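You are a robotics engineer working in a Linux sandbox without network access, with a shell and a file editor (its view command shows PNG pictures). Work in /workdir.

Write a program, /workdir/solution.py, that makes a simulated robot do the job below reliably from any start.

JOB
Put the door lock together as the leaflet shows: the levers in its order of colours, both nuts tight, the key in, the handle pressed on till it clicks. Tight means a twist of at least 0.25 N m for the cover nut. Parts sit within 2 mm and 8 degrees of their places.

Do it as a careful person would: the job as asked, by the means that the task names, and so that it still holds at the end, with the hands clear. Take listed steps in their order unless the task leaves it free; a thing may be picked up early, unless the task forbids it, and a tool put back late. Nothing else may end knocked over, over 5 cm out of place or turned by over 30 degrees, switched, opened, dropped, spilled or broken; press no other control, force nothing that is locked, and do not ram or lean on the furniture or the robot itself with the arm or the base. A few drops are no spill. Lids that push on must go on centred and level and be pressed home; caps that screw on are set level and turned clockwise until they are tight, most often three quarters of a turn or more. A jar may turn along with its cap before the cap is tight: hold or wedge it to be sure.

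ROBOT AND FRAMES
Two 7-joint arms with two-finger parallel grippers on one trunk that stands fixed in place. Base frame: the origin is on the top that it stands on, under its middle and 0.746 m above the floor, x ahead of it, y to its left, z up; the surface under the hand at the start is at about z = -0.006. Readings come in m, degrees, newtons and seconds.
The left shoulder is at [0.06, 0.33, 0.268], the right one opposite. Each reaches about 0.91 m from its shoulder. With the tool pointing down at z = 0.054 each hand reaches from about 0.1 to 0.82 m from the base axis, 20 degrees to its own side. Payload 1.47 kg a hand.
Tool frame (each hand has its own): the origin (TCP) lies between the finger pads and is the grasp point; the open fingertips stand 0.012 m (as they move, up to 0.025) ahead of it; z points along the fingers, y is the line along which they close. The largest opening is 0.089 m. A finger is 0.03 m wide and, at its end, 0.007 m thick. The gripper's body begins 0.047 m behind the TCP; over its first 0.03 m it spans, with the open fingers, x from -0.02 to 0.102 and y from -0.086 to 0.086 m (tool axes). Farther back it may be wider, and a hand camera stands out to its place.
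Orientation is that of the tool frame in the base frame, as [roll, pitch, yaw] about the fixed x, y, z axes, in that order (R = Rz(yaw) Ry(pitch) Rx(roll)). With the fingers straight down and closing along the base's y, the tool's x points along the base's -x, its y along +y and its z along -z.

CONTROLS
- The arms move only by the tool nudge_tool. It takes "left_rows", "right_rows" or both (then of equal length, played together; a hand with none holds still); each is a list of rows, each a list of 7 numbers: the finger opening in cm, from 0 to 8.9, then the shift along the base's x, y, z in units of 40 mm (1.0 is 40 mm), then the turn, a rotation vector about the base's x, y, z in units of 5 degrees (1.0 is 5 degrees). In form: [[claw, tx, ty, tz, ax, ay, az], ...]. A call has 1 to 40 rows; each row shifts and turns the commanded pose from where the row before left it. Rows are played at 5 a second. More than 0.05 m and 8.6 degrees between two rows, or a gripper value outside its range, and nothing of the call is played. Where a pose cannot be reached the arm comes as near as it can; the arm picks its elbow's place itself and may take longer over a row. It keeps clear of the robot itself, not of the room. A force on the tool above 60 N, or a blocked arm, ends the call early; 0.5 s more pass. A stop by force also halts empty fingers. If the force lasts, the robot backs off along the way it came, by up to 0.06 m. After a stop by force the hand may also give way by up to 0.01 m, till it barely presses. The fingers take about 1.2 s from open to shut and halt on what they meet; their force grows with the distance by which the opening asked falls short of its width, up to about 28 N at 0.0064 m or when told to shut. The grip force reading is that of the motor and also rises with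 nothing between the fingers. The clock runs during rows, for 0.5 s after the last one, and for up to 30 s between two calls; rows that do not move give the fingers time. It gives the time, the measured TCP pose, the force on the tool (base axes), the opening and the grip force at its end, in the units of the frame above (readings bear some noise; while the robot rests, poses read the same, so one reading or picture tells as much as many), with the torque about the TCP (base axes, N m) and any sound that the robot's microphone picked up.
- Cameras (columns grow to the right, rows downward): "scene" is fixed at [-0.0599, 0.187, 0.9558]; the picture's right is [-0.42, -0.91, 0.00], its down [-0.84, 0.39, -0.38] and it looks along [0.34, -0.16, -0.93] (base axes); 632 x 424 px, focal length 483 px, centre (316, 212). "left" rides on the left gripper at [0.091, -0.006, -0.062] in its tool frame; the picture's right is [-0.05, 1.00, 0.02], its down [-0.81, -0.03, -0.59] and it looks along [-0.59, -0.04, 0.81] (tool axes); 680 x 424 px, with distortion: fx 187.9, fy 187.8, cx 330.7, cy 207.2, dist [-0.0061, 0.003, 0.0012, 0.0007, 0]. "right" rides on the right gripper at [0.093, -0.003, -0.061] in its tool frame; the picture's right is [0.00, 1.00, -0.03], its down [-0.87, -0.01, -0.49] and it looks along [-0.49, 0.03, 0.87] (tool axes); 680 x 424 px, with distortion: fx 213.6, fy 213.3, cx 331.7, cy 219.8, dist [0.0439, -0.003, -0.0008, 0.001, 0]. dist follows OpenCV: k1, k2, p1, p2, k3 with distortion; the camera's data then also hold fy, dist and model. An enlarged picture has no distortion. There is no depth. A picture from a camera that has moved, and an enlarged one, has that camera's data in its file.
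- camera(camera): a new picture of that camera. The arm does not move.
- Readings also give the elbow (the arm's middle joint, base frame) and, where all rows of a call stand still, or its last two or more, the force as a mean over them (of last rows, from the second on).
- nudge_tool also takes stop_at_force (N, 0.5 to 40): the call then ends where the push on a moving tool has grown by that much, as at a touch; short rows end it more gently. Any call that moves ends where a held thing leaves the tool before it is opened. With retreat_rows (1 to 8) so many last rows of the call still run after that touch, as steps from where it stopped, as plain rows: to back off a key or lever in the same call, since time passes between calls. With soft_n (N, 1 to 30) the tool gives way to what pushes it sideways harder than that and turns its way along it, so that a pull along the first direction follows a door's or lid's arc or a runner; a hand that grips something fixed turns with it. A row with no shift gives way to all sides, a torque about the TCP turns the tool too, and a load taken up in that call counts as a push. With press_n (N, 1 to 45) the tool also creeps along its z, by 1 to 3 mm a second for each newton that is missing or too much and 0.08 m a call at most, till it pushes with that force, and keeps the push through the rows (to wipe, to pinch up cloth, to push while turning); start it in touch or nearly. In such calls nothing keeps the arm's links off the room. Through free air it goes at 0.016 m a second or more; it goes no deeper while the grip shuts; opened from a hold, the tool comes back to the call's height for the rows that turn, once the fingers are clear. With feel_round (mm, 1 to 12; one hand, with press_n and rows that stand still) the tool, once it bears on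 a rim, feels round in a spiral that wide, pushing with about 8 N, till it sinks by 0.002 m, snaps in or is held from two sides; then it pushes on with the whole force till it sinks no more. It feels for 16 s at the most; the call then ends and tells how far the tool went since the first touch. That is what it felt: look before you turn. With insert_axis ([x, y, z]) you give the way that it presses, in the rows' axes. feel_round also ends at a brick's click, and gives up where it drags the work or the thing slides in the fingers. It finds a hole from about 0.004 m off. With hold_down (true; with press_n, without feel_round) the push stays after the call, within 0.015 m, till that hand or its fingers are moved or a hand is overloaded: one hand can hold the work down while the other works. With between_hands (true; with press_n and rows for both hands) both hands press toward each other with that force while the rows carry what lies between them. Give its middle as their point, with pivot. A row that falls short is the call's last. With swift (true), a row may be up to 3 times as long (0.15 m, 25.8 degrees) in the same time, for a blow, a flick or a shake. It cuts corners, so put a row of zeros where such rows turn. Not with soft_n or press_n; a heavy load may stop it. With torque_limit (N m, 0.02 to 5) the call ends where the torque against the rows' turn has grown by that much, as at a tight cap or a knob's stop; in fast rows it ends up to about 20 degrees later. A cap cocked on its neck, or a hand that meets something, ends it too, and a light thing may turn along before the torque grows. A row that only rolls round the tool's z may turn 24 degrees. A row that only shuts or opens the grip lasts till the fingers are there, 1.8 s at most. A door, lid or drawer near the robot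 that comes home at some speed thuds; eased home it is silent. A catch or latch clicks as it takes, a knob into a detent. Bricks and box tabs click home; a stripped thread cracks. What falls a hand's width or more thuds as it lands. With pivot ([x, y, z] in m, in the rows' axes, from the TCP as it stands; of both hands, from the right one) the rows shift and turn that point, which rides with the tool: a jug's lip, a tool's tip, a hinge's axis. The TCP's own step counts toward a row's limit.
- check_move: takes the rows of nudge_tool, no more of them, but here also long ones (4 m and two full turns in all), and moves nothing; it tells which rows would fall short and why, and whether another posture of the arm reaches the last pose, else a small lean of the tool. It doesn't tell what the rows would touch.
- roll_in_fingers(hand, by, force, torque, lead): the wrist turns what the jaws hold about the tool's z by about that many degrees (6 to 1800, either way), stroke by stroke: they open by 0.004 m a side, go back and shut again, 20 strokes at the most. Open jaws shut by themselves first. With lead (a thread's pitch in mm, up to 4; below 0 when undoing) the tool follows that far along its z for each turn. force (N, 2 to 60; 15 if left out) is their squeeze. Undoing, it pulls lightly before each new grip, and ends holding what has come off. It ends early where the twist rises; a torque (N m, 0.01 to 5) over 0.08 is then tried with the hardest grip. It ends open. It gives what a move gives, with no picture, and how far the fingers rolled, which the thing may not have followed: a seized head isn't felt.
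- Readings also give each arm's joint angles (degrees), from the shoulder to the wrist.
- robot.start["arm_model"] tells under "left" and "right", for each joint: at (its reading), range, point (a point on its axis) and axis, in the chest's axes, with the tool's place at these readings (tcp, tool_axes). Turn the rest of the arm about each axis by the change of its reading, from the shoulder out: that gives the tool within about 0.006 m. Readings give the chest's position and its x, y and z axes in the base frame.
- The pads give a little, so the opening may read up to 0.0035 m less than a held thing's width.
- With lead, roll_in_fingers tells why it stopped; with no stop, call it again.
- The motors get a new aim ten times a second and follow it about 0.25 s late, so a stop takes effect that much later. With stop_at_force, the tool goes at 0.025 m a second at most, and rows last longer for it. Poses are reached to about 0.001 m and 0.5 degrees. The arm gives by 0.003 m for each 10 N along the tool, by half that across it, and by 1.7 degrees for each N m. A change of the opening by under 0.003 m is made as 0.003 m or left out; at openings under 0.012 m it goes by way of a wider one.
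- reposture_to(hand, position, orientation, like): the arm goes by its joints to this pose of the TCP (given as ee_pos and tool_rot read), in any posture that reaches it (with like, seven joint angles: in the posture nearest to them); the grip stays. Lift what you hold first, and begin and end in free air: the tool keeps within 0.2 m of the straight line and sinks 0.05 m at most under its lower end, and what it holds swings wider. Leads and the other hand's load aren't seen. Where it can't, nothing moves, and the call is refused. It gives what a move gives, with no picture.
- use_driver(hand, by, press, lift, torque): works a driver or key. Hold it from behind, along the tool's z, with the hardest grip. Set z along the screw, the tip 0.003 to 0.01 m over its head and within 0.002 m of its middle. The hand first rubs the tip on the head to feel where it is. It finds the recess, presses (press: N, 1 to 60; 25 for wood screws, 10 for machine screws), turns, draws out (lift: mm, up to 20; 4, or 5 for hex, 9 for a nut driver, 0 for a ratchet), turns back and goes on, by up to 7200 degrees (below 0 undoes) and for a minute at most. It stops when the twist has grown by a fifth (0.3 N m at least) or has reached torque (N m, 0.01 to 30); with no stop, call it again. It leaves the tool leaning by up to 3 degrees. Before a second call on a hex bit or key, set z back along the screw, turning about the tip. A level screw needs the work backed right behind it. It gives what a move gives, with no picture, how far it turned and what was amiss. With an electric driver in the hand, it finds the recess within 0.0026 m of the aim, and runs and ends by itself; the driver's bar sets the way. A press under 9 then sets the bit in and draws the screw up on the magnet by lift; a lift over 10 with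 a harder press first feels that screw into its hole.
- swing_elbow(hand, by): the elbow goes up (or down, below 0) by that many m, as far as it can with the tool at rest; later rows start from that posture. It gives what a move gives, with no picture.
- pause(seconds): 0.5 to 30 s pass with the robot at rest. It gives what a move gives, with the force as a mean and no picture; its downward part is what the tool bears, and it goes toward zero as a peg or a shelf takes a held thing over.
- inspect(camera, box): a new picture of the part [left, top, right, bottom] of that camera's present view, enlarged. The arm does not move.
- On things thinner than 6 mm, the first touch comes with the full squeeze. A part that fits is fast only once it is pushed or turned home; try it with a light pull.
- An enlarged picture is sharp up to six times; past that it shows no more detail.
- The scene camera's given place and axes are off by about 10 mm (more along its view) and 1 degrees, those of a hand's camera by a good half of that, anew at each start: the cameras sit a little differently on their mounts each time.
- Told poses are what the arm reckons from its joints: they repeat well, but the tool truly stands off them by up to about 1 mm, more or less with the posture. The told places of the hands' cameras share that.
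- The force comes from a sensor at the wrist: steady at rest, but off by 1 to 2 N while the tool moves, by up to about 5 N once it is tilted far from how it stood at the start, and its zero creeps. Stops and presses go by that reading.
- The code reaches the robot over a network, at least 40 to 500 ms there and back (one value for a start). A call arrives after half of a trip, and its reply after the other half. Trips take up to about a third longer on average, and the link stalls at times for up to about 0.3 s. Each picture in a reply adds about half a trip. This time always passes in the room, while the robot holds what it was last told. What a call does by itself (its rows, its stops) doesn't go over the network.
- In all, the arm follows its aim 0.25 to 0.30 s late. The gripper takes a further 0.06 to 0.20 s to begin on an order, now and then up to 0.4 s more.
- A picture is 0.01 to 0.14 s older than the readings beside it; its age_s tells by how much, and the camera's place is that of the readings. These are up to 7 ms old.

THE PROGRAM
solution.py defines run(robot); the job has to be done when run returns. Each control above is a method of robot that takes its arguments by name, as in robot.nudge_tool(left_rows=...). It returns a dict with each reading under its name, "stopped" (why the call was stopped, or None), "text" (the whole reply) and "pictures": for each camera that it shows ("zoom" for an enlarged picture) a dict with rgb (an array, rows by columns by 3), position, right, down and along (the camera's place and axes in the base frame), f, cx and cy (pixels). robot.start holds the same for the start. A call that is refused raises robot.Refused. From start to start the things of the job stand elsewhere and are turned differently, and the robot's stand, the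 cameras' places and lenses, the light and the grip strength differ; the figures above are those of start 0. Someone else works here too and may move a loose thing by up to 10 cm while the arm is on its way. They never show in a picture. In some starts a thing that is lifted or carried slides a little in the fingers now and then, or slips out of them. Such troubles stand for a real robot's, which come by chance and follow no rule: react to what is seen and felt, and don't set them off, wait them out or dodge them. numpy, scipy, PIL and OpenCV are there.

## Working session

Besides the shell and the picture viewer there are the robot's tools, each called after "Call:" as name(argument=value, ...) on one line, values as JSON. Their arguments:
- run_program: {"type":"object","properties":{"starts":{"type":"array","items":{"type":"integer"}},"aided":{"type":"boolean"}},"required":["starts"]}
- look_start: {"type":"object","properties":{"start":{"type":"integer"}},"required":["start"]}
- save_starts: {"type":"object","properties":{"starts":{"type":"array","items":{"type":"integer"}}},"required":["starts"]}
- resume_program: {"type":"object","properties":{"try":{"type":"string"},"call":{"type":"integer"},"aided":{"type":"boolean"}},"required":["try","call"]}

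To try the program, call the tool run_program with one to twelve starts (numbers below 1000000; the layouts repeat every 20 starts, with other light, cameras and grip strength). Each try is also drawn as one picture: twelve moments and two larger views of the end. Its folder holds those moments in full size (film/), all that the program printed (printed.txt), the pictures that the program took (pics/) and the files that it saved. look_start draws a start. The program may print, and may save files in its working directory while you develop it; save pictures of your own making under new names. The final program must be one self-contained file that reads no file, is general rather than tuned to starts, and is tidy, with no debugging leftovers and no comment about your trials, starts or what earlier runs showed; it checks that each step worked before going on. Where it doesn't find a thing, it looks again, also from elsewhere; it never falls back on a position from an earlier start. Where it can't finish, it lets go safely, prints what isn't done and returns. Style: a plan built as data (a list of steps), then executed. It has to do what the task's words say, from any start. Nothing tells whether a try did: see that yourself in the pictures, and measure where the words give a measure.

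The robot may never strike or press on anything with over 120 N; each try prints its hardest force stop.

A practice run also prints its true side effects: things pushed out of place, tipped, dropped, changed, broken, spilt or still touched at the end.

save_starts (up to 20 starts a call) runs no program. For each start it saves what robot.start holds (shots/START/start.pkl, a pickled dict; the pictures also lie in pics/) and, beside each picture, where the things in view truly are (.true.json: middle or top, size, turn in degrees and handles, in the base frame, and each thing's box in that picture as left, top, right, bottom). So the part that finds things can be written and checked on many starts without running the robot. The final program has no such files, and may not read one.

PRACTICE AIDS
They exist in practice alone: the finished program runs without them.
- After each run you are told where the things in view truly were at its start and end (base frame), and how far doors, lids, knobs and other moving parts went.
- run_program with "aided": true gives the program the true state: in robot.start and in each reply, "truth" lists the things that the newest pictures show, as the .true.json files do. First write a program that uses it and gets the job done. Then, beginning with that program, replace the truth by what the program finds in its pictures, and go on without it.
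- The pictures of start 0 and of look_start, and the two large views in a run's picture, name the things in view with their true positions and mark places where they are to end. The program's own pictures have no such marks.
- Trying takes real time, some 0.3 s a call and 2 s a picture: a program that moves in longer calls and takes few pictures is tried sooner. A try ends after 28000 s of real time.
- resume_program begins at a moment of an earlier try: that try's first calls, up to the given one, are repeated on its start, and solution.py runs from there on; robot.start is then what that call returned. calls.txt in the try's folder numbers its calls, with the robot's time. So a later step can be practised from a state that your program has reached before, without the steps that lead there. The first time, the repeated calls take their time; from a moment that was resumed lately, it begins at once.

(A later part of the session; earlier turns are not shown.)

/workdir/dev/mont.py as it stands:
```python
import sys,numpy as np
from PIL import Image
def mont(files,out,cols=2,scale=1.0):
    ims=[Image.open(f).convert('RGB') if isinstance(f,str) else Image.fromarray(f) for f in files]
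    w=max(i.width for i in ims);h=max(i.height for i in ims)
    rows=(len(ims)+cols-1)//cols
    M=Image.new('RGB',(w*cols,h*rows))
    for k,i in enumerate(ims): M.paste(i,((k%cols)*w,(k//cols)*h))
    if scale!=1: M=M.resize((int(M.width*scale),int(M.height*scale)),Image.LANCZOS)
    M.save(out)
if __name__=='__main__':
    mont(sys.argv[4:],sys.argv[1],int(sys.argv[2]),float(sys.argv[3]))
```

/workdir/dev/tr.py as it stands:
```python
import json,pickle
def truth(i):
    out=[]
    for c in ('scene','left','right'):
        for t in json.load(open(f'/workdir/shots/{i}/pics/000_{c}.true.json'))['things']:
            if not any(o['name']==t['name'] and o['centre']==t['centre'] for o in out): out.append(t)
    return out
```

```bash
cd /workdir; cat src/72_both_hands.py src/75_nuts.py src/80_plan.py; cat dev/hooks.py dev/full.py dev/part.sh dev/sum.sh
```

```text
# ---------------------------------------------------------------- working with both hands

MEETING = 320.0, 0.0, 190.0
STAND_OFF = 70.0


@dataclass
class Stance:
    """An arm at work: its tool's pose, the posture from which it comes in, and the room that it takes."""
    arm: Arm
    tool: np.ndarray
    outside: np.ndarray
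    strain: float
    spheres: tuple


def stances(bench, arm, tools, up=50, back=25, roll=0):
    """The stances for those of the tool poses that the arm can come to, from so far up and back, and roll in."""
    for tool in tools:
        strain, outside = bench.room.best_posture(arm.hand, pose(z=up) @ tool @ pose(z=-back), tool)
        if strain < np.inf:
            rolls = np.outer(np.arange(0, roll + 1, 30) - roll / 2, np.eye(7)[6])
            sweep = nearest_posture(arm.hand, tool, outside) + rolls
            centres, radii, links = arm_spheres(arm.hand, sweep)
            spheres = centres[:, links < 8].reshape(-1, 3), np.tile(radii[links < 8], len(sweep))
            yield Stance(arm, tool, outside, strain + bench.room.strain(arm.hand, sweep).mean(), spheres)


def teams(ones, others):
    """The pairs of stances that keep clear of each other, each with its cost."""
    for one, other in itertools.product(ones, others):
        gap = sphere_gap(*one.spheres, *other.spheres)
        if gap > 12:
            yield one.strain + other.strain + 30 * np.exp(-gap / 20), one, other


def choose_meeting(bench, arm):
    """The cheapest way to pass the held part to the other hand: cost, the two stances, and the new grip."""
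    best, other = NO_WAY, arm.other
    for grip in arm.part.takeovers(arm.hold):
        cost = grip.cost + onward(bench, other, arm.part, grip) if grip.cost + 10 < best[0] else np.inf
        if cost < best[0]:
            given, taken = (pose(*-grip.frame[:3, 3]) @ tool for tool in (inv(arm.held), grip.tool))
            turn, _ = Rotation.align_vectors(SHOULDER[other.hand] - SHOULDER[arm.hand], (given - taken)[:3, 2])
            for yaw, roll in itertools.product((-30, 0, 30), range(0, 360, 30)):
                T = pose(*MEETING, yaw) @ rotation(1, roll) @ twist((0, 0, 0, *turn.as_rotvec(degrees=True)))
                for strain, giver, taker in teams(stances(bench, arm, [T @ given], 0, STAND_OFF),
                                                  stances(bench, other, [T @ taken], 0, STAND_OFF)):
                    best = cheapest([best, (cost + strain, (giver, taker), grip)])
    return best


def take_over(arm, grip):
    """Looks at the part in the other hand while coming closer, and takes it; then the empty hand draws back."""
    giver, idle, views = arm.other, arm, []
    part, place = giver.part, giver.tool @ giver.held
    try:
        for back in (STAND_OFF, 30, 12):
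            if arm.creep(place @ grip.tool @ pose(z=-back), 6, 5):
                raise Setback("the hands have met")
            views.append(arm.look(apply(place, part.shape.sample(200)), 1.3))
        place = match(part.shape, place, views, (1, 1, 1, 0.5, 0.5, 0.5), reach=3).pose
        arm.creep(place @ grip.tool @ pose(z=0.5), 5, 3)
        if not close_on(arm, part, grip, inv(arm.tool) @ place):
            raise Setback(f"the fingers missed the {part.name}")
        idle = giver
    finally:
        idle.part = None
        idle.grip((grip if idle is arm else giver.hold).width + 10)
        idle.move(idle.aim @ pose(z=-20), idle.aim @ pose(z=-STAND_OFF), step=10)


def hand_over(bench, arm):
    """Passes a part from a spare grip to the other hand, if there is a way; gives the arm that then holds it."""
    cost, team, grip = choose_meeting(bench, arm)
    if cost == np.inf:
        return arm
    (giver, taker), other = team, arm.other
    arm.travel(giver.outside)
    other.calibrate()
    other.grip(grip.width + 10)
    arm.move(giver.tool)
    measure_held(bench, arm)
    other.go(taker.outside)
    take_over(other, grip)
    for way in (to_seat, to_vacancy):
        cost, place, q = way(bench, other, other.part, grip)
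        if cost < np.inf:
            other.source = q, place @ inv(other.held)
    return other
# ---------------------------------------------------------------- tightening a nut

TIGHT = 0.25
STROKE = 90


def pressing_tools(bench, nut):
    """Poses in which shut fingers, leaning away from the nut, hover over a corner of the cover."""
    points = bench.surroundings().surface()
    points = points[points[:, 2] > bench.room.table + LID + 3]
    body = list(itertools.product((-20, 102), (-45, 45), (-47, -100)))
    for corner in np.array(rectangle(-58, 58, -36, 36)):
        away = corner - nut.seat[:2, 3]
        for swing, lean, roll in itertools.product((-60, -30, 0, 30, 60), (20, 35, 50), range(0, 360, 30)):
            tool = (bench.case.place @ pose(*corner, LID + 16, np.degrees(np.arctan2(away[1], away[0])) + swing)
                    @ rotation(1, lean) @ DOWN @ pose(z=-fingertip(0), yaw=roll))
            if norm(away) > 60 and apply(tool, body)[:, 2].min() > bench.room.table + 42:
                if leeway(pose(z=-12) @ tool, 0, points) > 10:
                    yield tool


def choose_stances(bench, nut):
    """The stances of the arm that turns the nut and of the one that keeps the lock from turning."""
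    home = bench.case.place @ pose(z=-THREAD) @ nut.seat
    turning, pressing = [T @ nut.grips[0].tool for T in nut.alike(home)], list(pressing_tools(bench, nut))
    options = [team for arm in bench.arms
               for team in teams(stances(bench, arm, turning, roll=STROKE), stances(bench, arm.other, pressing))]
    for _, turner, holder in sorted(options, key=lambda option: option[0])[:30]:
        hand = holder.arm.hand
        if route(bench.room, hand, HOME[hand], holder.outside, BARE_HAND, turner.spheres):
            return turner, holder
    raise Setback(f"there is no room for both hands at the {nut.name}")


@contextlib.contextmanager
def taking(stance):
    """The arm comes to its stance, and leaves it by the way it came whatever happens there."""
    arm = stance.arm
    arm.go(stance.outside)
    outside, opening = arm.aim, arm.opening
    try:
        yield
    finally:
        arm.grip(opening)
        arm.lift_off()
        arm.move(outside)


def hold_down(arm, tool):
    """Presses on the cover with shut fingers; the push lasts until that hand moves again."""
    arm.move(pose(z=15) @ tool, tool, step=12)
    if not arm.lower(22, 4, 1.5):
        raise Setback("the cover is not under the fingers")
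    arm.press(25, 8, hold_down=True)


def stroke(arm, nut, torque, turn=15.0):
    """Turns the nut by one stroke at most, and goes back open; tells whether the twist rose to the torque."""
    start, opening = arm.aim, arm.opening
    arm.grip(0)
    if arm.gap < nut.grips[0].width - 4:
        raise Setback(f"the {nut.name} is not between the fingers")
    reply = arm.move(start @ pose(yaw=STROKE), turn=turn, torque_limit=torque)
    arm.grip(opening)
    arm.move(start, turn=8 if reply["stopped"] else 15)
    return "torque" in (reply["stopped"] or "")


def nut_height(bench, arm, nut):
    """Looks how far the nut still stands over the cover."""
    measure_loose(bench, arm, bench.case)
    guess = pose(*nut.seat[:2, 3], nut.fitted[2, 3])
    nut.fitted = measure_fitted(bench, arm, nut, guess, (0.2, 0.2, 2), (0, 0, 3, 0, 0, 0))
    return nut.fitted[2, 3] - LID * bench.size


def run_down(bench, arm, nut, tool):
    """Turns the nut until it bears on the cover, and on until the pads slip. The tool's pose is in the case's frame."""
    snug = False
    for _ in range(12):
        if nut_height(bench, arm, nut) < THREAD / 2 and snug:
            for _ in range(4):
                stroke(arm, nut, 2 * TIGHT, 8)
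            if any(stroke(arm, nut, TIGHT) for _ in range(3)):
                return
        arm.move(bench.case.place @ tool @ pose(yaw=-STROKE / 2))
        snug = any(stroke(arm, nut, TIGHT) for _ in range(360 // STROKE))
    raise Setback(f"the {nut.name} does not come tight")


def tighten(bench, nut):
    """One hand holds the lock down while the other turns the nut."""
    set_in(bench, nut)
    turner, holder = choose_stances(bench, nut)
    arm, to_case = turner.arm, inv(bench.case.place)
    arm.other.park()
    arm.other.grip(0)
    arm.calibrate()
    arm.grip(nut.grips[0].width + 10)
    with taking(turner):
        for over in (26, 0):
            nut_height(bench, arm, nut)
            arm.move(pose(z=over) @ bench.case.place @ to_case @ turner.tool, step=12)
        with taking(holder):
            hold_down(holder.arm, bench.case.place @ to_case @ holder.tool)
            run_down(bench, arm, nut, to_case @ turner.tool)
    measure_loose(bench, arm, bench.case)
# ---------------------------------------------------------------- the plan

@dataclass
class Step:
    text: str
    action: callable
    part: str = None


def stand_clear(bench):
    for arm in sorted(bench.arms, key=lambda arm: -norm(arm.joints - HOME[arm.hand])):
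        arm.park()


PLAN = [
    Step("find the case", find_case),
    Step("read the leaflet", read_leaflet),
    Step("find the parts", find_parts),
    Step("put the latch bolt in", set_in, "latch bolt"),
    Step("put the follower in", set_in, "follower"),
    Step("put the spring in", set_in, "spring"),
    Step("tuck the spring down", tuck_in, "spring"),
    Step("put the dead bolt in", set_in, "dead bolt"),
    *(Step(f"put the {lever} in", set_in, lever) for lever in LEVERS),
    Step("put the spacer on", set_in, "spacer"),
    Step("put the cover on", set_in, "cover"),
    Step("put the first nut on", set_in, "first nut"),
    Step("tighten the first nut", tighten, "first nut"),
    Step("put the second nut on", set_in, "second nut"),
    Step("tighten the second nut", tighten, "second nut"),
    Step("put the key in", set_in, "key"),
    Step("stand the key upright", straighten, "key"),
    Step("put the spindle in", set_in, "spindle"),
    Step("put the rose on", set_in, "rose"),
    Step("put the handle on", set_in, "handle"),
    Step("press the handle home", press_home, "handle"),
    Step("bring the hands clear", stand_clear),
]
ATTEMPTS = 14


def back_off(bench):
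    """Lifts the hands after a setback; a part that has left the fingers counts as lost below them."""
    for arm in bench.arms:
        with contextlib.suppress(Setback):
            if arm.part and not arm.holding:
                release(arm)
            arm.rise()


def persist(bench, step):
    """Does a step, trying afresh after each setback."""
    for _ in range(ATTEMPTS):
        try:
            return step.action(bench, bench.parts[step.part]) if step.part else step.action(bench)
        except Setback as setback:
            print(f"Setback: {setback}.")
            back_off(bench)
    raise Defeat(f"{ATTEMPTS} attempts to {step.text} failed")


def give_up(bench):
    for arm in bench.arms:
        with contextlib.suppress(Setback):
            if arm.part:
                put_back(arm)
    back_off(bench)
    with contextlib.suppress(Setback):
        stand_clear(bench)


def execute(bench, plan):
    for k, step in enumerate(plan):
        try:
            persist(bench, step)
        except Defeat as defeat:
            give_up(bench)
            print(f"Stopped: {defeat}. Not done: {', '.join(step.text for step in plan[k:])}.")
            return
    print("The lock is together.")


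def run(robot):
    execute(Bench(robot), PLAN)
"""dev only: logs calls, stores views and checkpoints"""
import pickle,time,os,glob,sys,traceback,numpy as np,cv2
import lock as K
np.set_printoptions(precision=2,suppress=True,linewidth=200)
import builtins
LOG=open('log.txt','a',buffering=1)
def print(*a): builtins.print(*a,file=LOG)
def both(*a): print('PRINT',*a); STATE['echo'] and builtins.print(*a)
K.print=both
VIEWS=[];FITS=[];STATE={'tag':'','verbose':True,'echo':False};CK={}
def pack(v,**k):
    return dict(jpg=cv2.imencode('.jpg',v.rgb[...,::-1],[cv2.IMWRITE_JPEG_QUALITY,96,cv2.IMWRITE_JPEG_SAMPLING_FACTOR,cv2.IMWRITE_JPEG_SAMPLING_FACTOR_444])[1],camera=v.camera,focal=v.focal,centre=v.centre,tool=v.tool,**k)
_look=K.Arm.look
def look(self,*a,**k):
    v=_look(self,*a,**k); v.n=len(VIEWS)
    VIEWS.append(pack(v,hand=self.hand,gap=self.gap,tag=STATE['tag'],call=N[0],q={h:np.array(self.readings[h+'_joint angles'])*K.JOINT_SIGN[h] for h in K.HANDS},truth=self.readings.get('truth')))
    return v
K.Arm.look=look
_call=K.Arm.call
N=[2]
def call(self,control,**a):
    N[0]+=1
    try: r=_call(self,control,**a)
    except K.Setback as e: print('   #%d REFUSED'%N[0],e); raise
    if control in('inspect','camera'): return r
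    ex=[l for l in r['text'].split('\n') if l.strip() and not l.startswith(('left_','right_','chest','time_s','head pan')) and 'allow' not in l]
    o={k:v for k,v in a.items() if not k.endswith('rows') and k not in('hand','position','orientation','like')}
    if STATE['verbose'] or r['stopped']:
        print('   #%d t%.0f %s %s'%(N[0],self.readings['time_s'],self.hand[0],control[:5]),self.tool[:3,3].round(1),'g%.1f'%self.gap,'F',self.reading('ft_force'),*( [self.joints.round(),'cl%.0f'%self.room.clearance(self.hand,self.joints)] if control=='reposture_to' else []),o or '',' '.join(ex).replace(': the force on the tool changed by as much as was asked; the commanded pose now lies on the row\'s line, as far along as the tool got',' TOUCH')[:500])
    return r
K.Arm.call=call
_move=K.Arm.move
MISS=[]
def move(self,*t,**k):
    r=_move(self,*t,**k)
    if not r['stopped']: MISS.append((N[0],*(self.tool-t[-1])[:3,3],*K.turn_of(self.tool@K.inv(t[-1]))))
    return r
K.Arm.move=move
_follow=K.Arm.follow
def follow(self,st):
    _follow(self,st); MISS.append((-N[0],*(self.tool-self.aim)[:3,3],*K.turn_of(self.tool@K.inv(self.aim))))
K.Arm.follow=follow
_match=K.match
def match(shape,guess,views,*a,**k):
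    t=time.process_time(); f=_match(shape,guess,views,*a,**k); fr=sys._getframe(1); L=fr.f_locals
    name=L.get('name') or getattr(L.get('part'),'name','gauge'); M=K.pose(*shape.middle)
    print('      fit%d v%s %s: %.2f seen %.0f'%(len(FITS),getattr(views[-1],'n','?'),name,f.score,f.seen),K.twist_of(K.inv(guess@M)@f.pose@M),'%.1fs'%(time.process_time()-t),'CONFIRM' if len(views)>1 else '')
    FITS.append(dict(name=name,shape=K.Shape(shape.edges.astype(np.float32),shape.solids),guess=guess,views=[getattr(v,'n',None) for v in views],fit=f,args=(a,k)))
    return f
K.match=match
_cand=K.Bench.sightings
def cand(self,*a,**k):
    t=time.process_time(); R=_cand(self,*a,**k)
    print('   cand',a[0].name,' '.join('%.2f(%d,%d,%d y%d t%d)'%(f.score,*f.pose[:3,3],K.yaw_of(f.pose),K.tilt_of(f.pose)) for f in R[:5]),'%.0fs'%(time.process_time()-t))
    return R
K.Bench.sightings=cand
K.Arm.__getstate__=lambda s:{k:({a:b for a,b in v.items() if a!='pictures'} if k=='readings' else dict(v,rgb=np.zeros((424,680,0))) if k=='lens' else v) for k,v in s.__dict__.items() if k!='robot'}
K.Bench.__getstate__=lambda s:dict(s.__dict__,views=[])
def checkpoint(tag,bench,**k):
    STATE['tag']=tag; CK[tag]=pickle.dumps(dict(bench=bench,N=N[0],**k)); print('== %s call %d cpu %.0f'%(tag,N[0],time.process_time()))
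def restore(robot,run,tag):
    D=pickle.loads(pickle.load(open(glob.glob('/workdir/runs/%s*/ck.pkl'%run)[0],'rb'))[tag]); b=D['bench']
    r=dict(robot.pause(seconds=.5)); N[0]=D['N']+1
    for a in b.arms: a.robot,a.readings=robot,r; a.tool=a.told_pose()
    if isinstance(b.room.refused,list): b.room.refused=K.Room().refused
    new=K.list_parts(b.size)
    for n,p in new.items():
        for f in KEEP:
            if hasattr(b.parts[n],f): setattr(p,f,getattr(b.parts[n],f))
    for a in b.arms:
        if a.part: a.part=new[a.part.name]
    b.parts=new
    return D
KEEP=('place','fitted','lost','colour','disturbed','tried','home')
def save(**k):
    pickle.dump(CK,open('ck.pkl','wb')); pickle.dump(dict(views=VIEWS,fits=FITS,miss=MISS,**k),open('views.pkl','wb'))
_persist=K.persist
def persist(bench,step):
    if step.part: checkpoint(step.action.__name__+' '+step.part,bench)
    return _persist(bench,step)
K.persist=persist
def resume(robot,run,tag,skip=0,count=99):
    b=restore(robot,run,tag)['bench']
    k=[s.action.__name__+' '+(s.part or '') for s in K.PLAN].index(tag)
    K.execute(b,K.PLAN[k+skip:k+skip+count]); checkpoint('end',b); return b
_held=K.measure_held
def measure_held(b,arm):
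    _held(b,arm); f=arm.hold.frame; print('      held',K.twist_of(K.inv(f)@arm.hold.tool@arm.held@f),'to seat',K.twist_of(K.inv(arm.part.nearest(b.case.place@arm.part.seat,arm.tool@arm.held))@arm.tool@arm.held))
K.measure_held=measure_held
_lead=K.lead_in
def lead_in(b,arm,part,seat):
    _lead(b,arm,part,seat); print('   DEPTH',K.twist_of(K.inv(b.case.place@seat)@arm.tool@arm.held))
K.lead_in=lead_in
_accept=K.Bench.accept
def accept(b,p):
    was=p.fitted is not None; r=_accept(b,p); T=K.inv(b.case.place)@p.place
    if not was and p.disturbed: print('   FITTED' if r else '   LOOSE',p.name,K.twist_of(K.inv(p.nearest(p.seat,T))@T))
    return r
K.Bench.accept=accept
_choose=K.choose
def choose(b,p):
    r=_choose(b,p); print('   choose',r[0].hand,K.twist_of(r[1].frame).round(),'lean',r[1].lean,'at',K.twist_of(r[2]).round()); return r
K.choose=choose
_ex=K.Bench.examine
def examine(b,p,point):
    t=time.process_time(); f=_ex(b,p,point); print('   EXAMINED %s at'%p.name,point.round(),'-> %.2f'%f.score,K.apply(f.pose,p.shape.middle).round(1),'up',f.pose[2,:3],'low %.1f'%(K.apply(f.pose,p.shape.surface())[:,2].min()-b.room.table),'v%d %.0fs'%(len(VIEWS)-1,time.process_time()-t)); return f
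K.Bench.examine=examine
_seek=K.Bench.seek
def seek(b,p):
    CK['seek %d'%len(VIEWS)]=pickle.dumps(dict(bench=b,N=N[0],part=p.name)); print('   SEEK',p.name,len(VIEWS)); return _seek(b,p)
K.Bench.seek=seek
_cm=K.choose_meeting
def cm(b,arm):
    t=time.process_time(); r=_cm(b,arm); print('   MEETING %.1f'%r[0],*([r[2].lean,[s.tool[:3,2] for s in r[1]],'gap %.0f'%K.sphere_gap(*r[1][0].spheres,*r[1][1].spheres)] if r[1] else []),'%.0fs'%(time.process_time()-t)); return r
K.choose_meeting=cm
def provoke(drops):
    """practice only: name -> (tilt, height of lowest point, where): lets a part fall once to exercise the rescue"""
    _pick=K.pick
    def pick(b,p):
        todo=drops.pop(p.name,None)
        if not todo: return _pick(b,p)
        tilt,h,where=todo; full=p.leaning_grips
        if tilt>70: p.leaning_grips=[g for g in full if g.lean==28 and not g.spare]
        try: arm=_pick(b,p)
        finally: p.leaning_grips=full
        xy=b.expected(p) if where is None else K.apply(b.case.place@p.seat,p.shape.middle)[:2] if where=='seat' else b.parts[where].home[:2,3]
        opts=[]
        for t in range(tilt,-1,-5):
            for yaw in range(0,360,20):
                tool=K.pose(yaw=yaw)@arm.aim@K.rotation(1,t); P=K.apply(tool@arm.held,p.shape.sample(60))
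                tool=K.pose(*(xy-P.mean(0)[:2]),b.room.table+h-P[:,2].min())@tool
                c,q=b.room.best_posture(arm.hand,K.pose(z=125-h)@tool,tool); opts.append((c+(not tilt)*abs(K.wrap(yaw)),q,tool))
            if min(o[0] for o in opts)<60: break
        c,q,tool=K.cheapest(opts); arm.travel(q); arm.creep(tool,6,5)
        print('   DROP',p.name,'tilt %.0f'%K.tilt_of(arm.tool@arm.held))
        arm.grip(arm.hold.width+25); arm.weigh(); arm.rise(); arm.grip(0)
        raise K.Setback('practice drop')
    K.pick=pick
import sys; sys.path.insert(0,'/workdir/dev')
import hooks
import lock as K
hooks.STATE['echo']=False
def run(robot):
    try: K.run(robot)
    finally: hooks.save(truth=robot.start.get('truth'))
#!/bin/bash
# part.sh "name,name": solution that does only these parts
cat > /workdir/solution.py <<E
import sys; sys.path.insert(0,'/workdir/dev')
import hooks
import lock as K
def run(robot):
    try: K.execute(K.Bench(robot),[s for s in K.PLAN if s.part is None or s.part in '$1'.split(',')])
    finally: hooks.save()
E
#!/bin/bash
# sum.sh RUN: setbacks, sounds, slips per start
for d in /workdir/runs/$1*; do echo "--- $(basename $d)"; awk '/^== /{tag=$0; sub(/ cpu.*/,"",tag)} /Trying|Setback|LOOSE|EXAMINED|MEETING|DROP|together|Stopped|heard|left the tool|feel_round|REFUSED|GAVE/{if(tag!=last){print tag; last=tag}; l=$0; if(l==prev){n++} else {print substr(l,1,'${2:-170}')}; prev=l}' $d/log.txt; done
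```

```bash
cd /workdir/dev; cat ld.py; cat t48.py; grep -n "cand\|SEEK\|EXAM" ../runs/051_start104/log.txt | head -40; cat ed.py
```

```text
from lock import *
import pickle,glob,time
from mont import mont
np.set_printoptions(precision=2,suppress=True,linewidth=170)
def unpack(d):
    v=View(np.ascontiguousarray(cv2.imdecode(d['jpg'],1)[...,::-1]),d['camera'],d['focal'],d['centre'],draw_fingers(d['gap']).weighted(0).moved(d['tool']),d['tool']);v.d=d;return v
def load(n,s=None):
    f=glob.glob('/workdir/runs/%03d_start%s/views.pkl'%(n,s or '*'))[0]; return pickle.load(open(f,'rb'))
def draw(shape,T,v,k=1,gam=1,im=None):
    if im is None: im=cv2.resize((255*(v.rgb/255.)**gam).astype(np.uint8),None,fx=k,fy=k,interpolation=cv2.INTER_CUBIC)
    P=Probes(*probe(shape,T,v,1))
    if len(P.points):
        b=P.nearest(np.zeros(len(P.points)),1.6*(.1+.5*P.pixel))[1]
        for u,x in zip(v.project(apply(T,P.points)),b): cv2.circle(im,tuple(np.rint(((u+.5)*k-.5)*8).astype(int)),6,(0,255,0) if x>.5 else (255,0,0),-1,cv2.LINE_AA,3)
    return im
from tr import truth
def survey(s):
    f=sorted(glob.glob('/workdir/runs/00[679]_start%d/views.pkl'%s))[-1];D=pickle.load(open(f,'rb'))
    V=[unpack(d) for d in D['views']];T=truth(s%20)
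    for d in D['views']:
        for t in d['truth'] or []:
            if not any(o['name']==t['name'] for o in T): T.append(t)
    TT={}
    for d in D['views'][::-1]+[D]:
        for t in d['truth'] or []:
            n=t['name']
            if n in TT and n=='cover nut' and norm(np.subtract(TT[n]['centre'],t['centre']))>.01: n+=' 2'
            TT.setdefault(n,t)
    return V,TT
def rectv(v,F,xr,yr,k=3,gam=.7):
    xs=np.arange(xr[0],xr[1],1/k);ys=np.arange(yr[1],yr[0],-1/k)
    P=np.stack([*np.meshgrid(xs,ys),np.zeros((len(ys),len(xs)))],-1)
    return np.uint8(255*(cv2.remap(v.rgb,v.project(apply(F,P)).astype(np.float32),None,cv2.INTER_CUBIC)/255)**gam)
def tpose(t,z=None): return pose(t['centre'][0]*1000,t['centre'][1]*1000,t['foot_top_z'][0]*1000 if z is None else z,t['yaw'])
def show(D,ids,out='a.png',cols=3,scale=1,gam=.7,plain=False):
    ims=[]
    for i in ids:
        F=D['fits'][i];v=unpack(D['views'][F['views'][-1]])
        im=draw(Shape() if plain else Shape(F['shape'].edges.astype(float),F['shape'].solids).scaled(F['fit'].size),F['fit'].pose,v,1,gam)
        cv2.putText(im,'%d %s %.2f'%(i,F['name'],F['fit'].score),(4,20),0,.7,(0,255,255),2);ims.append(im)
    mont(ims,out,cols,scale)
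def showv(D,ids,out='a.png',cols=3,scale=1,gam=.7):
    ims=[]
    for i in ids:
        im=np.uint8(255*(unpack(D['views'][i]).rgb/255)**gam);cv2.putText(im,'v%d'%i,(4,20),0,.7,(0,255,255),2);ims.append(im)
    mont(ims,out,cols,scale)
def ck(run,tag): return pickle.loads(pickle.load(open(glob.glob('/workdir/runs/%s*/ck.pkl'%run)[0],'rb'))[tag])
def showm(L,out='a.png',cols=3,scale=.75,gam=.7):
    """L: (run,start,view) -> best fit in that view"""
    ims=[];cache={}
    for r,s,n in L:
        if (r,s) not in cache: cache.clear();cache[r,s]=load(r,s)
        D=cache[r,s];v=unpack(D['views'][n]);Fs=[F for F in D['fits'] if F['views'][-1]==n]
        F=max(Fs,key=lambda F:F['fit'].score) if Fs else None
        im=draw(Shape(F['shape'].edges.astype(float),F['shape'].solids).scaled(F['fit'].size),F['fit'].pose,v,1,gam) if F else np.uint8(255*(v.rgb/255)**gam)
        cv2.putText(im,'%d:%d %s'%(s,n,'%s %.2f'%(F['name'],F['fit'].score) if F else ''),(4,20),0,.7,(0,255,255),2);ims.append(im)
    mont(ims,out,cols,scale)
def bench_at(run,tag):
    C=ck(run,tag);b=C['bench'];new=list_parts(b.size)
    for n,p in new.items():
        for f in ('place','fitted','lost','colour','disturbed','tried','home'):
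            if hasattr(b.parts[n],f): setattr(p,f,getattr(b.parts[n],f))
    b.parts=new;return b
def fmt(P,R,n=6): return ' '.join('%.2f(%d,%d,%d t%d)'%(f.score,*apply(f.pose,P.shape.middle),tilt_of(f.pose)) for f in R[:n])
from ld import *
D=load(48); b=bench_at('048','seek 103'); P=b.parts['key']
V=lambda r:[unpack(D['views'][i]) for i in r]
class A:
    def __init__(s,v): s.v=v
    def look(s,*a): return s.v
L=V((120,121,122)); it=iter(L); b.hover=lambda *a:A(next(it))
f=b.examine(P,np.array((260,339,8.))); print(fmt(P,[f]),f.pose[2]); mont([draw(P.shape,f.pose,v) for v in L],'a.png',3,.75)
21:   cand stand 0.63(456,-204,-3 y-96 t0) 0.39(440,-202,-3 y-96 t0) 0.39(458,-195,-4 y-96 t0) 0.36(468,-205,-3 y83 t0) 0.28(289,225,-4 y166 t0) 5s
22:   cand cover 0.84(190,-191,11 y153 t0) 0.48(190,-191,11 y-26 t0) 0.37(457,466,11 y166 t0) 0.34(447,469,11 y166 t0) 0.33(445,469,11 y-13 t0) 7s
23:   cand latch bolt 0.70(527,66,-4 y-87 t0) 0.36(341,244,-4 y-13 t0) 0.36(251,-41,-4 y-86 t0) 0.36(365,52,-4 y93 t0) 0.33(396,442,-4 y166 t0) 3s
24:   cand dead bolt 0.78(449,-11,-4 y-91 t0) 0.28(443,434,-4 y-14 t0) 0.23(523,-199,-4 y84 t0) 0.22(450,26,-4 y90 t0) 0.20(520,-220,-4 y84 t0) 2s
25:   cand first lever 0.93(259,204,10 y68 t0) 0.92(318,188,10 y74 t0) 0.92(374,220,10 y-100 t0) 0.89(218,215,10 y102 t0) 0.63(375,219,-4 y-100 t0) 2s
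26:   cand second lever 0.93(259,204,10 y68 t0) 0.92(318,188,10 y74 t0) 0.92(374,220,10 y-100 t0) 0.63(375,219,-4 y-100 t0) 0.58(257,204,-4 y69 t0) 2s
27:   cand third lever 0.93(259,204,10 y68 t0) 0.92(374,220,10 y-100 t0) 0.63(375,219,-4 y-100 t0) 0.58(257,204,-4 y69 t0) 0.33(373,443,10 y-14 t0) 2s
28:   cand fourth lever 0.93(259,204,10 y68 t0) 0.58(257,204,-4 y69 t0) 0.33(373,443,10 y-14 t0) 0.32(391,511,-4 y-15 t0) 0.30(411,494,10 y-9 t0) 2s
29:   cand rose 0.64(357,380,-4 y0 t0) 0.25(503,511,-4 y0 t0) 0.23(509,483,-4 y0 t0) 0.22(294,224,-4 y0 t0) 0.16(499,477,-4 y0 t0) 0s
30:   cand follower 0.69(461,201,-4 y16 t0) 0.50(461,201,-4 y-74 t0) 0.48(461,201,-4 y-166 t0) 0.44(461,201,-4 y108 t0) 0.34(498,507,-4 y-101 t0) 1s
31:   cand first nut 0.81(515,269,-4 y0 t0) 0.80(176,336,-4 y0 t0) 0.36(183,331,-4 y0 t0) 0.34(267,321,-4 y0 t0) 0.24(240,237,-4 y0 t0) 0s
32:   cand second nut 0.80(176,336,-4 y0 t0) 0.36(183,331,-4 y0 t0) 0.34(267,321,-4 y0 t0) 0.24(240,237,-4 y0 t0) 0.21(505,464,-4 y0 t0) 0s
33:   cand spacer 0.81(265,323,-4 y0 t0) 0.34(83,-380,-4 y0 t0) 0.30(484,478,-4 y0 t0) 0.29(78,282,-4 y0 t0) 0.28(511,472,-4 y0 t0) 0s
35:   cand stand 0.59(456,-203,-4 y-96 t0) 0.44(457,-199,-3 y-96 t0) 0.41(456,-210,-3 y-96 t0) 0.39(453,-203,-4 y-96 t0) 0.33(468,-205,-4 y83 t0) 2s
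36:   cand handle 0.56(484,-277,16 y-96 t0) 0.45(485,-282,16 y-96 t0) 0.41(485,-272,16 y-96 t0) 0.41(489,-241,16 y-96 t0) 0.32(484,-277,16 y-90 t0) 2s
37:   cand spring 0.61(418,-232,21 y-105 t0) 0.56(419,-227,21 y-104 t0) 0.54(416,-238,22 y-105 t0) 0.46(420,-222,22 y-103 t0) 0.45(415,-242,22 y-104 t0) 1s
38:   cand key 0.39(436,-187,-1 y-94 t0) 0.38(442,-183,-1 y-99 t0) 0.20(443,-188,-1 y-86 t0) 0.05(341,-330,-1 y-89 t0) 0.05(341,-330,-1 y-89 t0) 1s
39:   SEEK key 34
41:   cand key 0.68(439,-187,-1 y-96 t0) 0.26(441,-181,-1 y-109 t0) 0.13(260,-367,-1 y-109 t0) 0.13(260,-367,-1 y-109 t0) 0.13(260,-367,-1 y-109 t0) 1s
46:   cand key 0.48(437,-187,-1 y-95 t0) 0.21(443,-183,-1 y-109 t0) 0.20(444,-188,-1 y-90 t0) 0s
47:   cand key 0.33(444,-191,-1 y-125 t0) 0.27(437,-190,-1 y-83 t0) 0.22(440,-185,-1 y-84 t0) 0s
48:   cand key 0.36(439,-188,-1 y-95 t0) 0.32(437,-182,-1 y-82 t0) 0.26(445,-186,-1 y-94 t0) 0s
58:   EXAMINED key at [ 440. -187.   35.] -> 0.34 [ 440.3 -189.    36.6] up [0.03 0.   1.  ] low 4.4 v40 3s
60:   cand key 0.67(439,-187,3 y-97 t0) 0.62(439,-187,-1 y-96 t0) 0.62(440,-187,-4 y-96 t0) 0.61(439,-187,11 y-97 t0) 0.60(439,-187,3 y83 t0) 51s
64:   cand key 0.43(578,-71,-1 y85 t81) 0.42(570,-116,14 y83 t81) 0.38(524,-121,3 y6 t0) 0.38(591,-114,31 y-95 t90) 0.38(524,-121,3 y-173 t0) 3s
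65:   cand key 0.45(517,-126,7 y82 t89) 0.43(553,-109,39 y174 t90) 0.43(567,-80,23 y-20 t89) 0.41(570,-102,14 y99 t81) 0.41(519,-131,-1 y175 t89) 3s
66:   cand key 0.60(553,-126,39 y175 t89) 0.60(554,-125,31 y175 t89) 0.57(555,-124,23 y175 t89) 0.57(555,-124,30 y-3 t81) 0.56(556,-124,22 y-3 t81) 3s
81:   EXAMINED key at [562. -90.  36.] -> 0.37 [558.9 -87.9  23.4] up [ 0.    1.   -0.01] low 15.3 v47 15s
85:   cand key 0.52(499,-187,40 y-6 t89) 0.44(489,-183,6 y175 t81) 0.40(491,-264,40 y173 t90) 0.40(487,-181,-1 y-85 t90) 0.38(499,-171,30 y159 t81) 3s
86:   cand key 0.54(509,-170,7 y-5 t89) 0.53(511,-171,-1 y172 t81) 0.52(509,-170,6 y-92 t89) 0.52(511,-171,-1 y-98 t89) 0.52(511,-171,-1 y86 t89) 3s
87:   cand key 0.54(439,-183,-1 y-83 t0) 0.34(505,-203,6 y-65 t90) 0.34(504,-200,14 y-138 t89) 0.30(504,-214,6 y-25 t89) 0.30(484,-190,31 y3 t89) 3s
102:   EXAMINED key at [ 489. -219.    8.] -> 0.41 [ 438.8 -184.4   44.4] up [0.08 0.   1.  ] low 12.1 v50 15s
107:   cand key 0.48(522,-117,31 y-6 t90) 0.45(521,-117,30 y176 t81) 0.44(519,-116,22 y176 t81) 0.43(519,-115,22 y4 t89) 0.43(517,-114,14 y-102 t90) 3s
108:   cand key 0.54(518,-116,7 y-6 t89) 0.52(519,-118,-1 y172 t81) 0.52(512,-113,39 y-6 t89) 0.52(516,-115,15 y-6 t89) 0.52(518,-117,6 y172 t81) 3s
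109:   cand key 0.59(502,-152,-1 y65 t90) 0.58(501,-154,6 y75 t90) 0.57(501,-154,6 y-112 t90) 0.56(502,-152,-1 y-108 t90) 0.55(499,-157,22 y-136 t90) 3s
123:   EXAMINED key at [ 512. -150.    6.] -> 0.41 [ 513.1 -152.4   12.5] up [ 0.05  1.   -0.02] low 4.1 v53 14s
125:   cand key 0.61(439,-187,3 y-97 t0) 0.60(439,-187,3 y83 t0) 0.57(439,-187,11 y-97 t0) 0.55(439,-187,11 y83 t0) 0.53(439,-187,-1 y-96 t0) 50s
130:   cand key 0.45(354,-68,6 y131 t89) 0.45(352,-69,-1 y94 t89) 0.45(357,-66,14 y34 t89) 0.44(361,-64,30 y-154 t90) 0.44(352,-69,-1 y-70 t89) 3s
131:   cand key 0.48(357,-63,15 y-175 t90) 0.46(358,-66,7 y-179 t89) 0.45(356,-59,23 y-179 t89) 0.43(352,9,15 y3 t90) 0.41(357,-59,31 y-177 t89) 3s
132:   cand key 0.63(361,-65,15 y-176 t89) 0.62(362,-64,7 y-176 t89) 0.60(358,-67,31 y-177 t89) 0.60(361,-65,14 y4 t81) 0.60(359,-64,23 y-176 t89) 3s
def sub(f,a,b):
    import glob
    f=glob.glob('/workdir/src/%s*'%f)[0] if isinstance(f,int) else f
    s=open(f).read(); assert s.count(a)==1,(f,a,s.count(a)); open(f,'w').write(s.replace(a,b))
```

```bash
cd /workdir; tail -30 runs/051_start101/log.txt | cut -c1-220; tail -3 runs/051_start101/calls.txt; cat solution.py; grep -n "def draw_handle" -A22 src/35_drawings.py; grep -n "^[A-Z_, ]* = " src/35_drawings.py
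```

```text
   #290 t587 r nudge [ 429.2 -293.9   95.5] g28.8 F [ 0.   0.5 -0.3] {'stop_at_force': 5} 
   #291 t590 r nudge [ 429.  -295.2   69.3] g28.8 F [-0.3  0.4 -0.3] {'stop_at_force': 5} 
   #292 t591 r nudge [ 429.8 -295.1   69.4] g17.9 F [0.1 0.4 0. ]  
   #293 t594 r nudge [ 428.9 -295.6  113.2] g17.9 F [-0.3  0.5 -0.9]  
   #294 t595 r pause [ 428.9 -295.5  113.3] g17.9 F [-0.2  0.3 -0.8] {'seconds': 0.6} 
   #295 t596 r nudge [ 429.2 -295.8  147.8] g17.9 F [-0.3  0.6 -0.6]  
      fit173 v133 handle: 0.73 seen 302 [ 0.86 -1.09 -0.2  -1.14 -0.14  0.74] 1.7s 
      held [ 0.85 -0.53  0.15 -1.14 -0.14  0.74] to seat [322.08 207.24  64.5   -1.46  -1.88  16.36]
   #297 t599 r repos [ 412.8 -302.   168.5] g17.9 F [-0.5  0.5 -0.9] [-34. -22.  40. 144.  11.  55.  89.] cl73  
   #298 t603 r repos [325.7  69.2 154. ] g17.9 F [ 0.1  0.5 -1. ] [112.  13. -58. 121.  14.  53. 153.] cl67  
      fit174 v134 handle: 0.67 seen 302 [ 0.    0.01  0.09 -0.07  0.06 -0.02] 1.8s 
      held [ 0.86 -0.52  0.2  -1.22 -0.08  0.72] to seat [ 0.61 -0.47 69.69 -1.13 -0.09  0.78]
      fit175 v135 case: 0.67 seen 352 [-0.37  0.13 -0.28 -0.    0.01  0.25] 0.1s 
      fit176 v136 spindle: 0.84 seen 34 [ 0.82 -0.25 -0.01 -0.14  0.79  0.09] 0.0s 
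   #302 t607 r nudge [325.6  70.1 123.6] g17.9 F [-0.4  0.5 -0.9]  
      fit177 v137 handle: 0.64 seen 311 [ 0.01 -0.02 -0.03 -0.08 -0.05  0.06] 1.7s 
      held [ 0.86 -0.5   0.21 -1.3  -0.13  0.78] to seat [ 0.24  0.05 39.32 -0.17  0.06  0.06]
      fit178 v138 case: 0.67 seen 330 [ 0.09 -0.12 -0.18 -0.    0.02 -0.09] 0.1s 
      fit179 v139 spindle: 0.91 seen 25 [0.18 0.04 0.   0.09 0.12 0.12] 0.0s 
   #306 t611 r nudge [326.1  70.3 111.6] g17.9 F [-0.2  0.7 -1.1]  
   #307 t612 r pause [325.8  70.3 111.8] g17.9 F [ 0.   0.4 -1.1] {'seconds': 0.6} 
   #308 t619 r nudge [325.6  70.7  85.8] g17.9 F [-0.4  0.4  0.2] {'stop_at_force': 4.0} stopped in row 30 (right hand) TOUCH
   DEPTH [-0.   -0.09  1.22 -0.1  -0.06  0.22]
   #309 t620 r nudge [325.6  70.7  85.7] g23.0 F [-0.2  0.4 -0.3]  
   #310 t621 r nudge [325.4  69.6 118.8] g23.0 F [-0.1  0.4 -0.4]  
      fit180 v140 case: 0.57 seen 447 [ 0.15  0.05 -0.16 -0.01  0.02 -0.05] 0.1s 
      fit181 v141 handle: 0.67 seen 330 [-1.04  0.04 -0.05 -0.32 -3.74 -0.13] 1.8s 
   FITTED handle [ 0.61 -0.21  3.22 -0.32 -3.74 -0.13]
PRINT The lock is together.
== end call 312 cpu 262
310 621.0 s nudge_tool
311 621.1 s inspect
312 621.5 s inspect
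import sys; sys.path.insert(0,'/workdir/dev')
import hooks
import lock as K
def run(robot):
    try:
        b=K.Bench(robot); K.execute(b,[s for s in K.PLAN[:-2] if s.part is None or s.part in 'follower,cover,key,spindle,rose,handle'.split(',')]); hooks.checkpoint('end',b)
    finally: hooks.save()
130:def draw_handle():
131-    radius, height, curve, length = 8.9, 44.75, 10.5, 107.15
132-    angles = np.linspace(0, np.pi / 2, 19)
133-    outward = np.c_[np.cos(angles), 0 * angles, np.sin(angles)]
134-    path = curve * outward + (-curve, 0, height - curve)
135-    bend = tube(path, radius)
136-    for a in np.radians(np.arange(-60, 61, 6)):
137-        normals, ring = np.cos(a) * outward + (0, np.sin(a), 0), np.sin(a) * outward - (0, np.cos(a), 0)
138-        bend += edge_rows(path[1:], ring[1:], normals[:-1], normals[1:], radius)
139-    bar = (rod((0, 0, curve), (0, 0, length), radius) + solid([disc(8.7)], curve, length)
140-           + turned([(radius, length - 0.1), (radius, length)]))
141-    collar = turned([(8.25, 0), (9.25, 1), (9.25, 26.2), (radius, 27.2)]).weighted(2)
142-    neck = rod((0, 0, 27.2), (0, 0, height - curve), radius) + solid([disc(8.7)], 1, height - curve / 2)
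143-    return collar + neck + bend + bar.moved(pose(z=height) @ rotation(1, -90))
144-
145-
146-def draw_stand():
147-    sockets = [rectangle(-73.2, -62, -23.9, -12.7), rectangle(-18.5, -11, -30.6, -13.8)]
148-    return (prism(rectangle(-91.8, 91.8, -40.4, 51.8), 0, STAND_TOP, sockets)
149-            + box(34, 62.7, -28.3, -24.7, STAND_TOP, 23.7) + box(34, 62.7, -11.9, -8.3, STAND_TOP, 23.7)
150-            + box(-32.75, -23.3, 24, 44.3, STAND_TOP, 56.3))
151-
152-
3:FLOOR, RIM, LID = 2.73, 24.57, 27.5
4:HUB, PIVOT, KEYWAY = (-50.23, 7.74), (-9.57, -11.64), (17.5, -34.3)
5:STUDS = (-17.32, 23.23), (55.32, -37.83)
6:STUMP = (-21.23, 0.0)
7:LEVER_THICKNESS = 2.75
8:THREAD, PITCH = 6.3, 1.0
9:STAND_TOP, HANDLE_TOP, SPRING_RADIUS = 20.7, 53.65, 5.65
10:LEAFLET_SLOPE = rotation(0, 60)
11:LEAFLET_LABELS = (103.6, 240.3), (173.9, 240.3), (-178.6, 147.9), (-108.4, 147.9)
```

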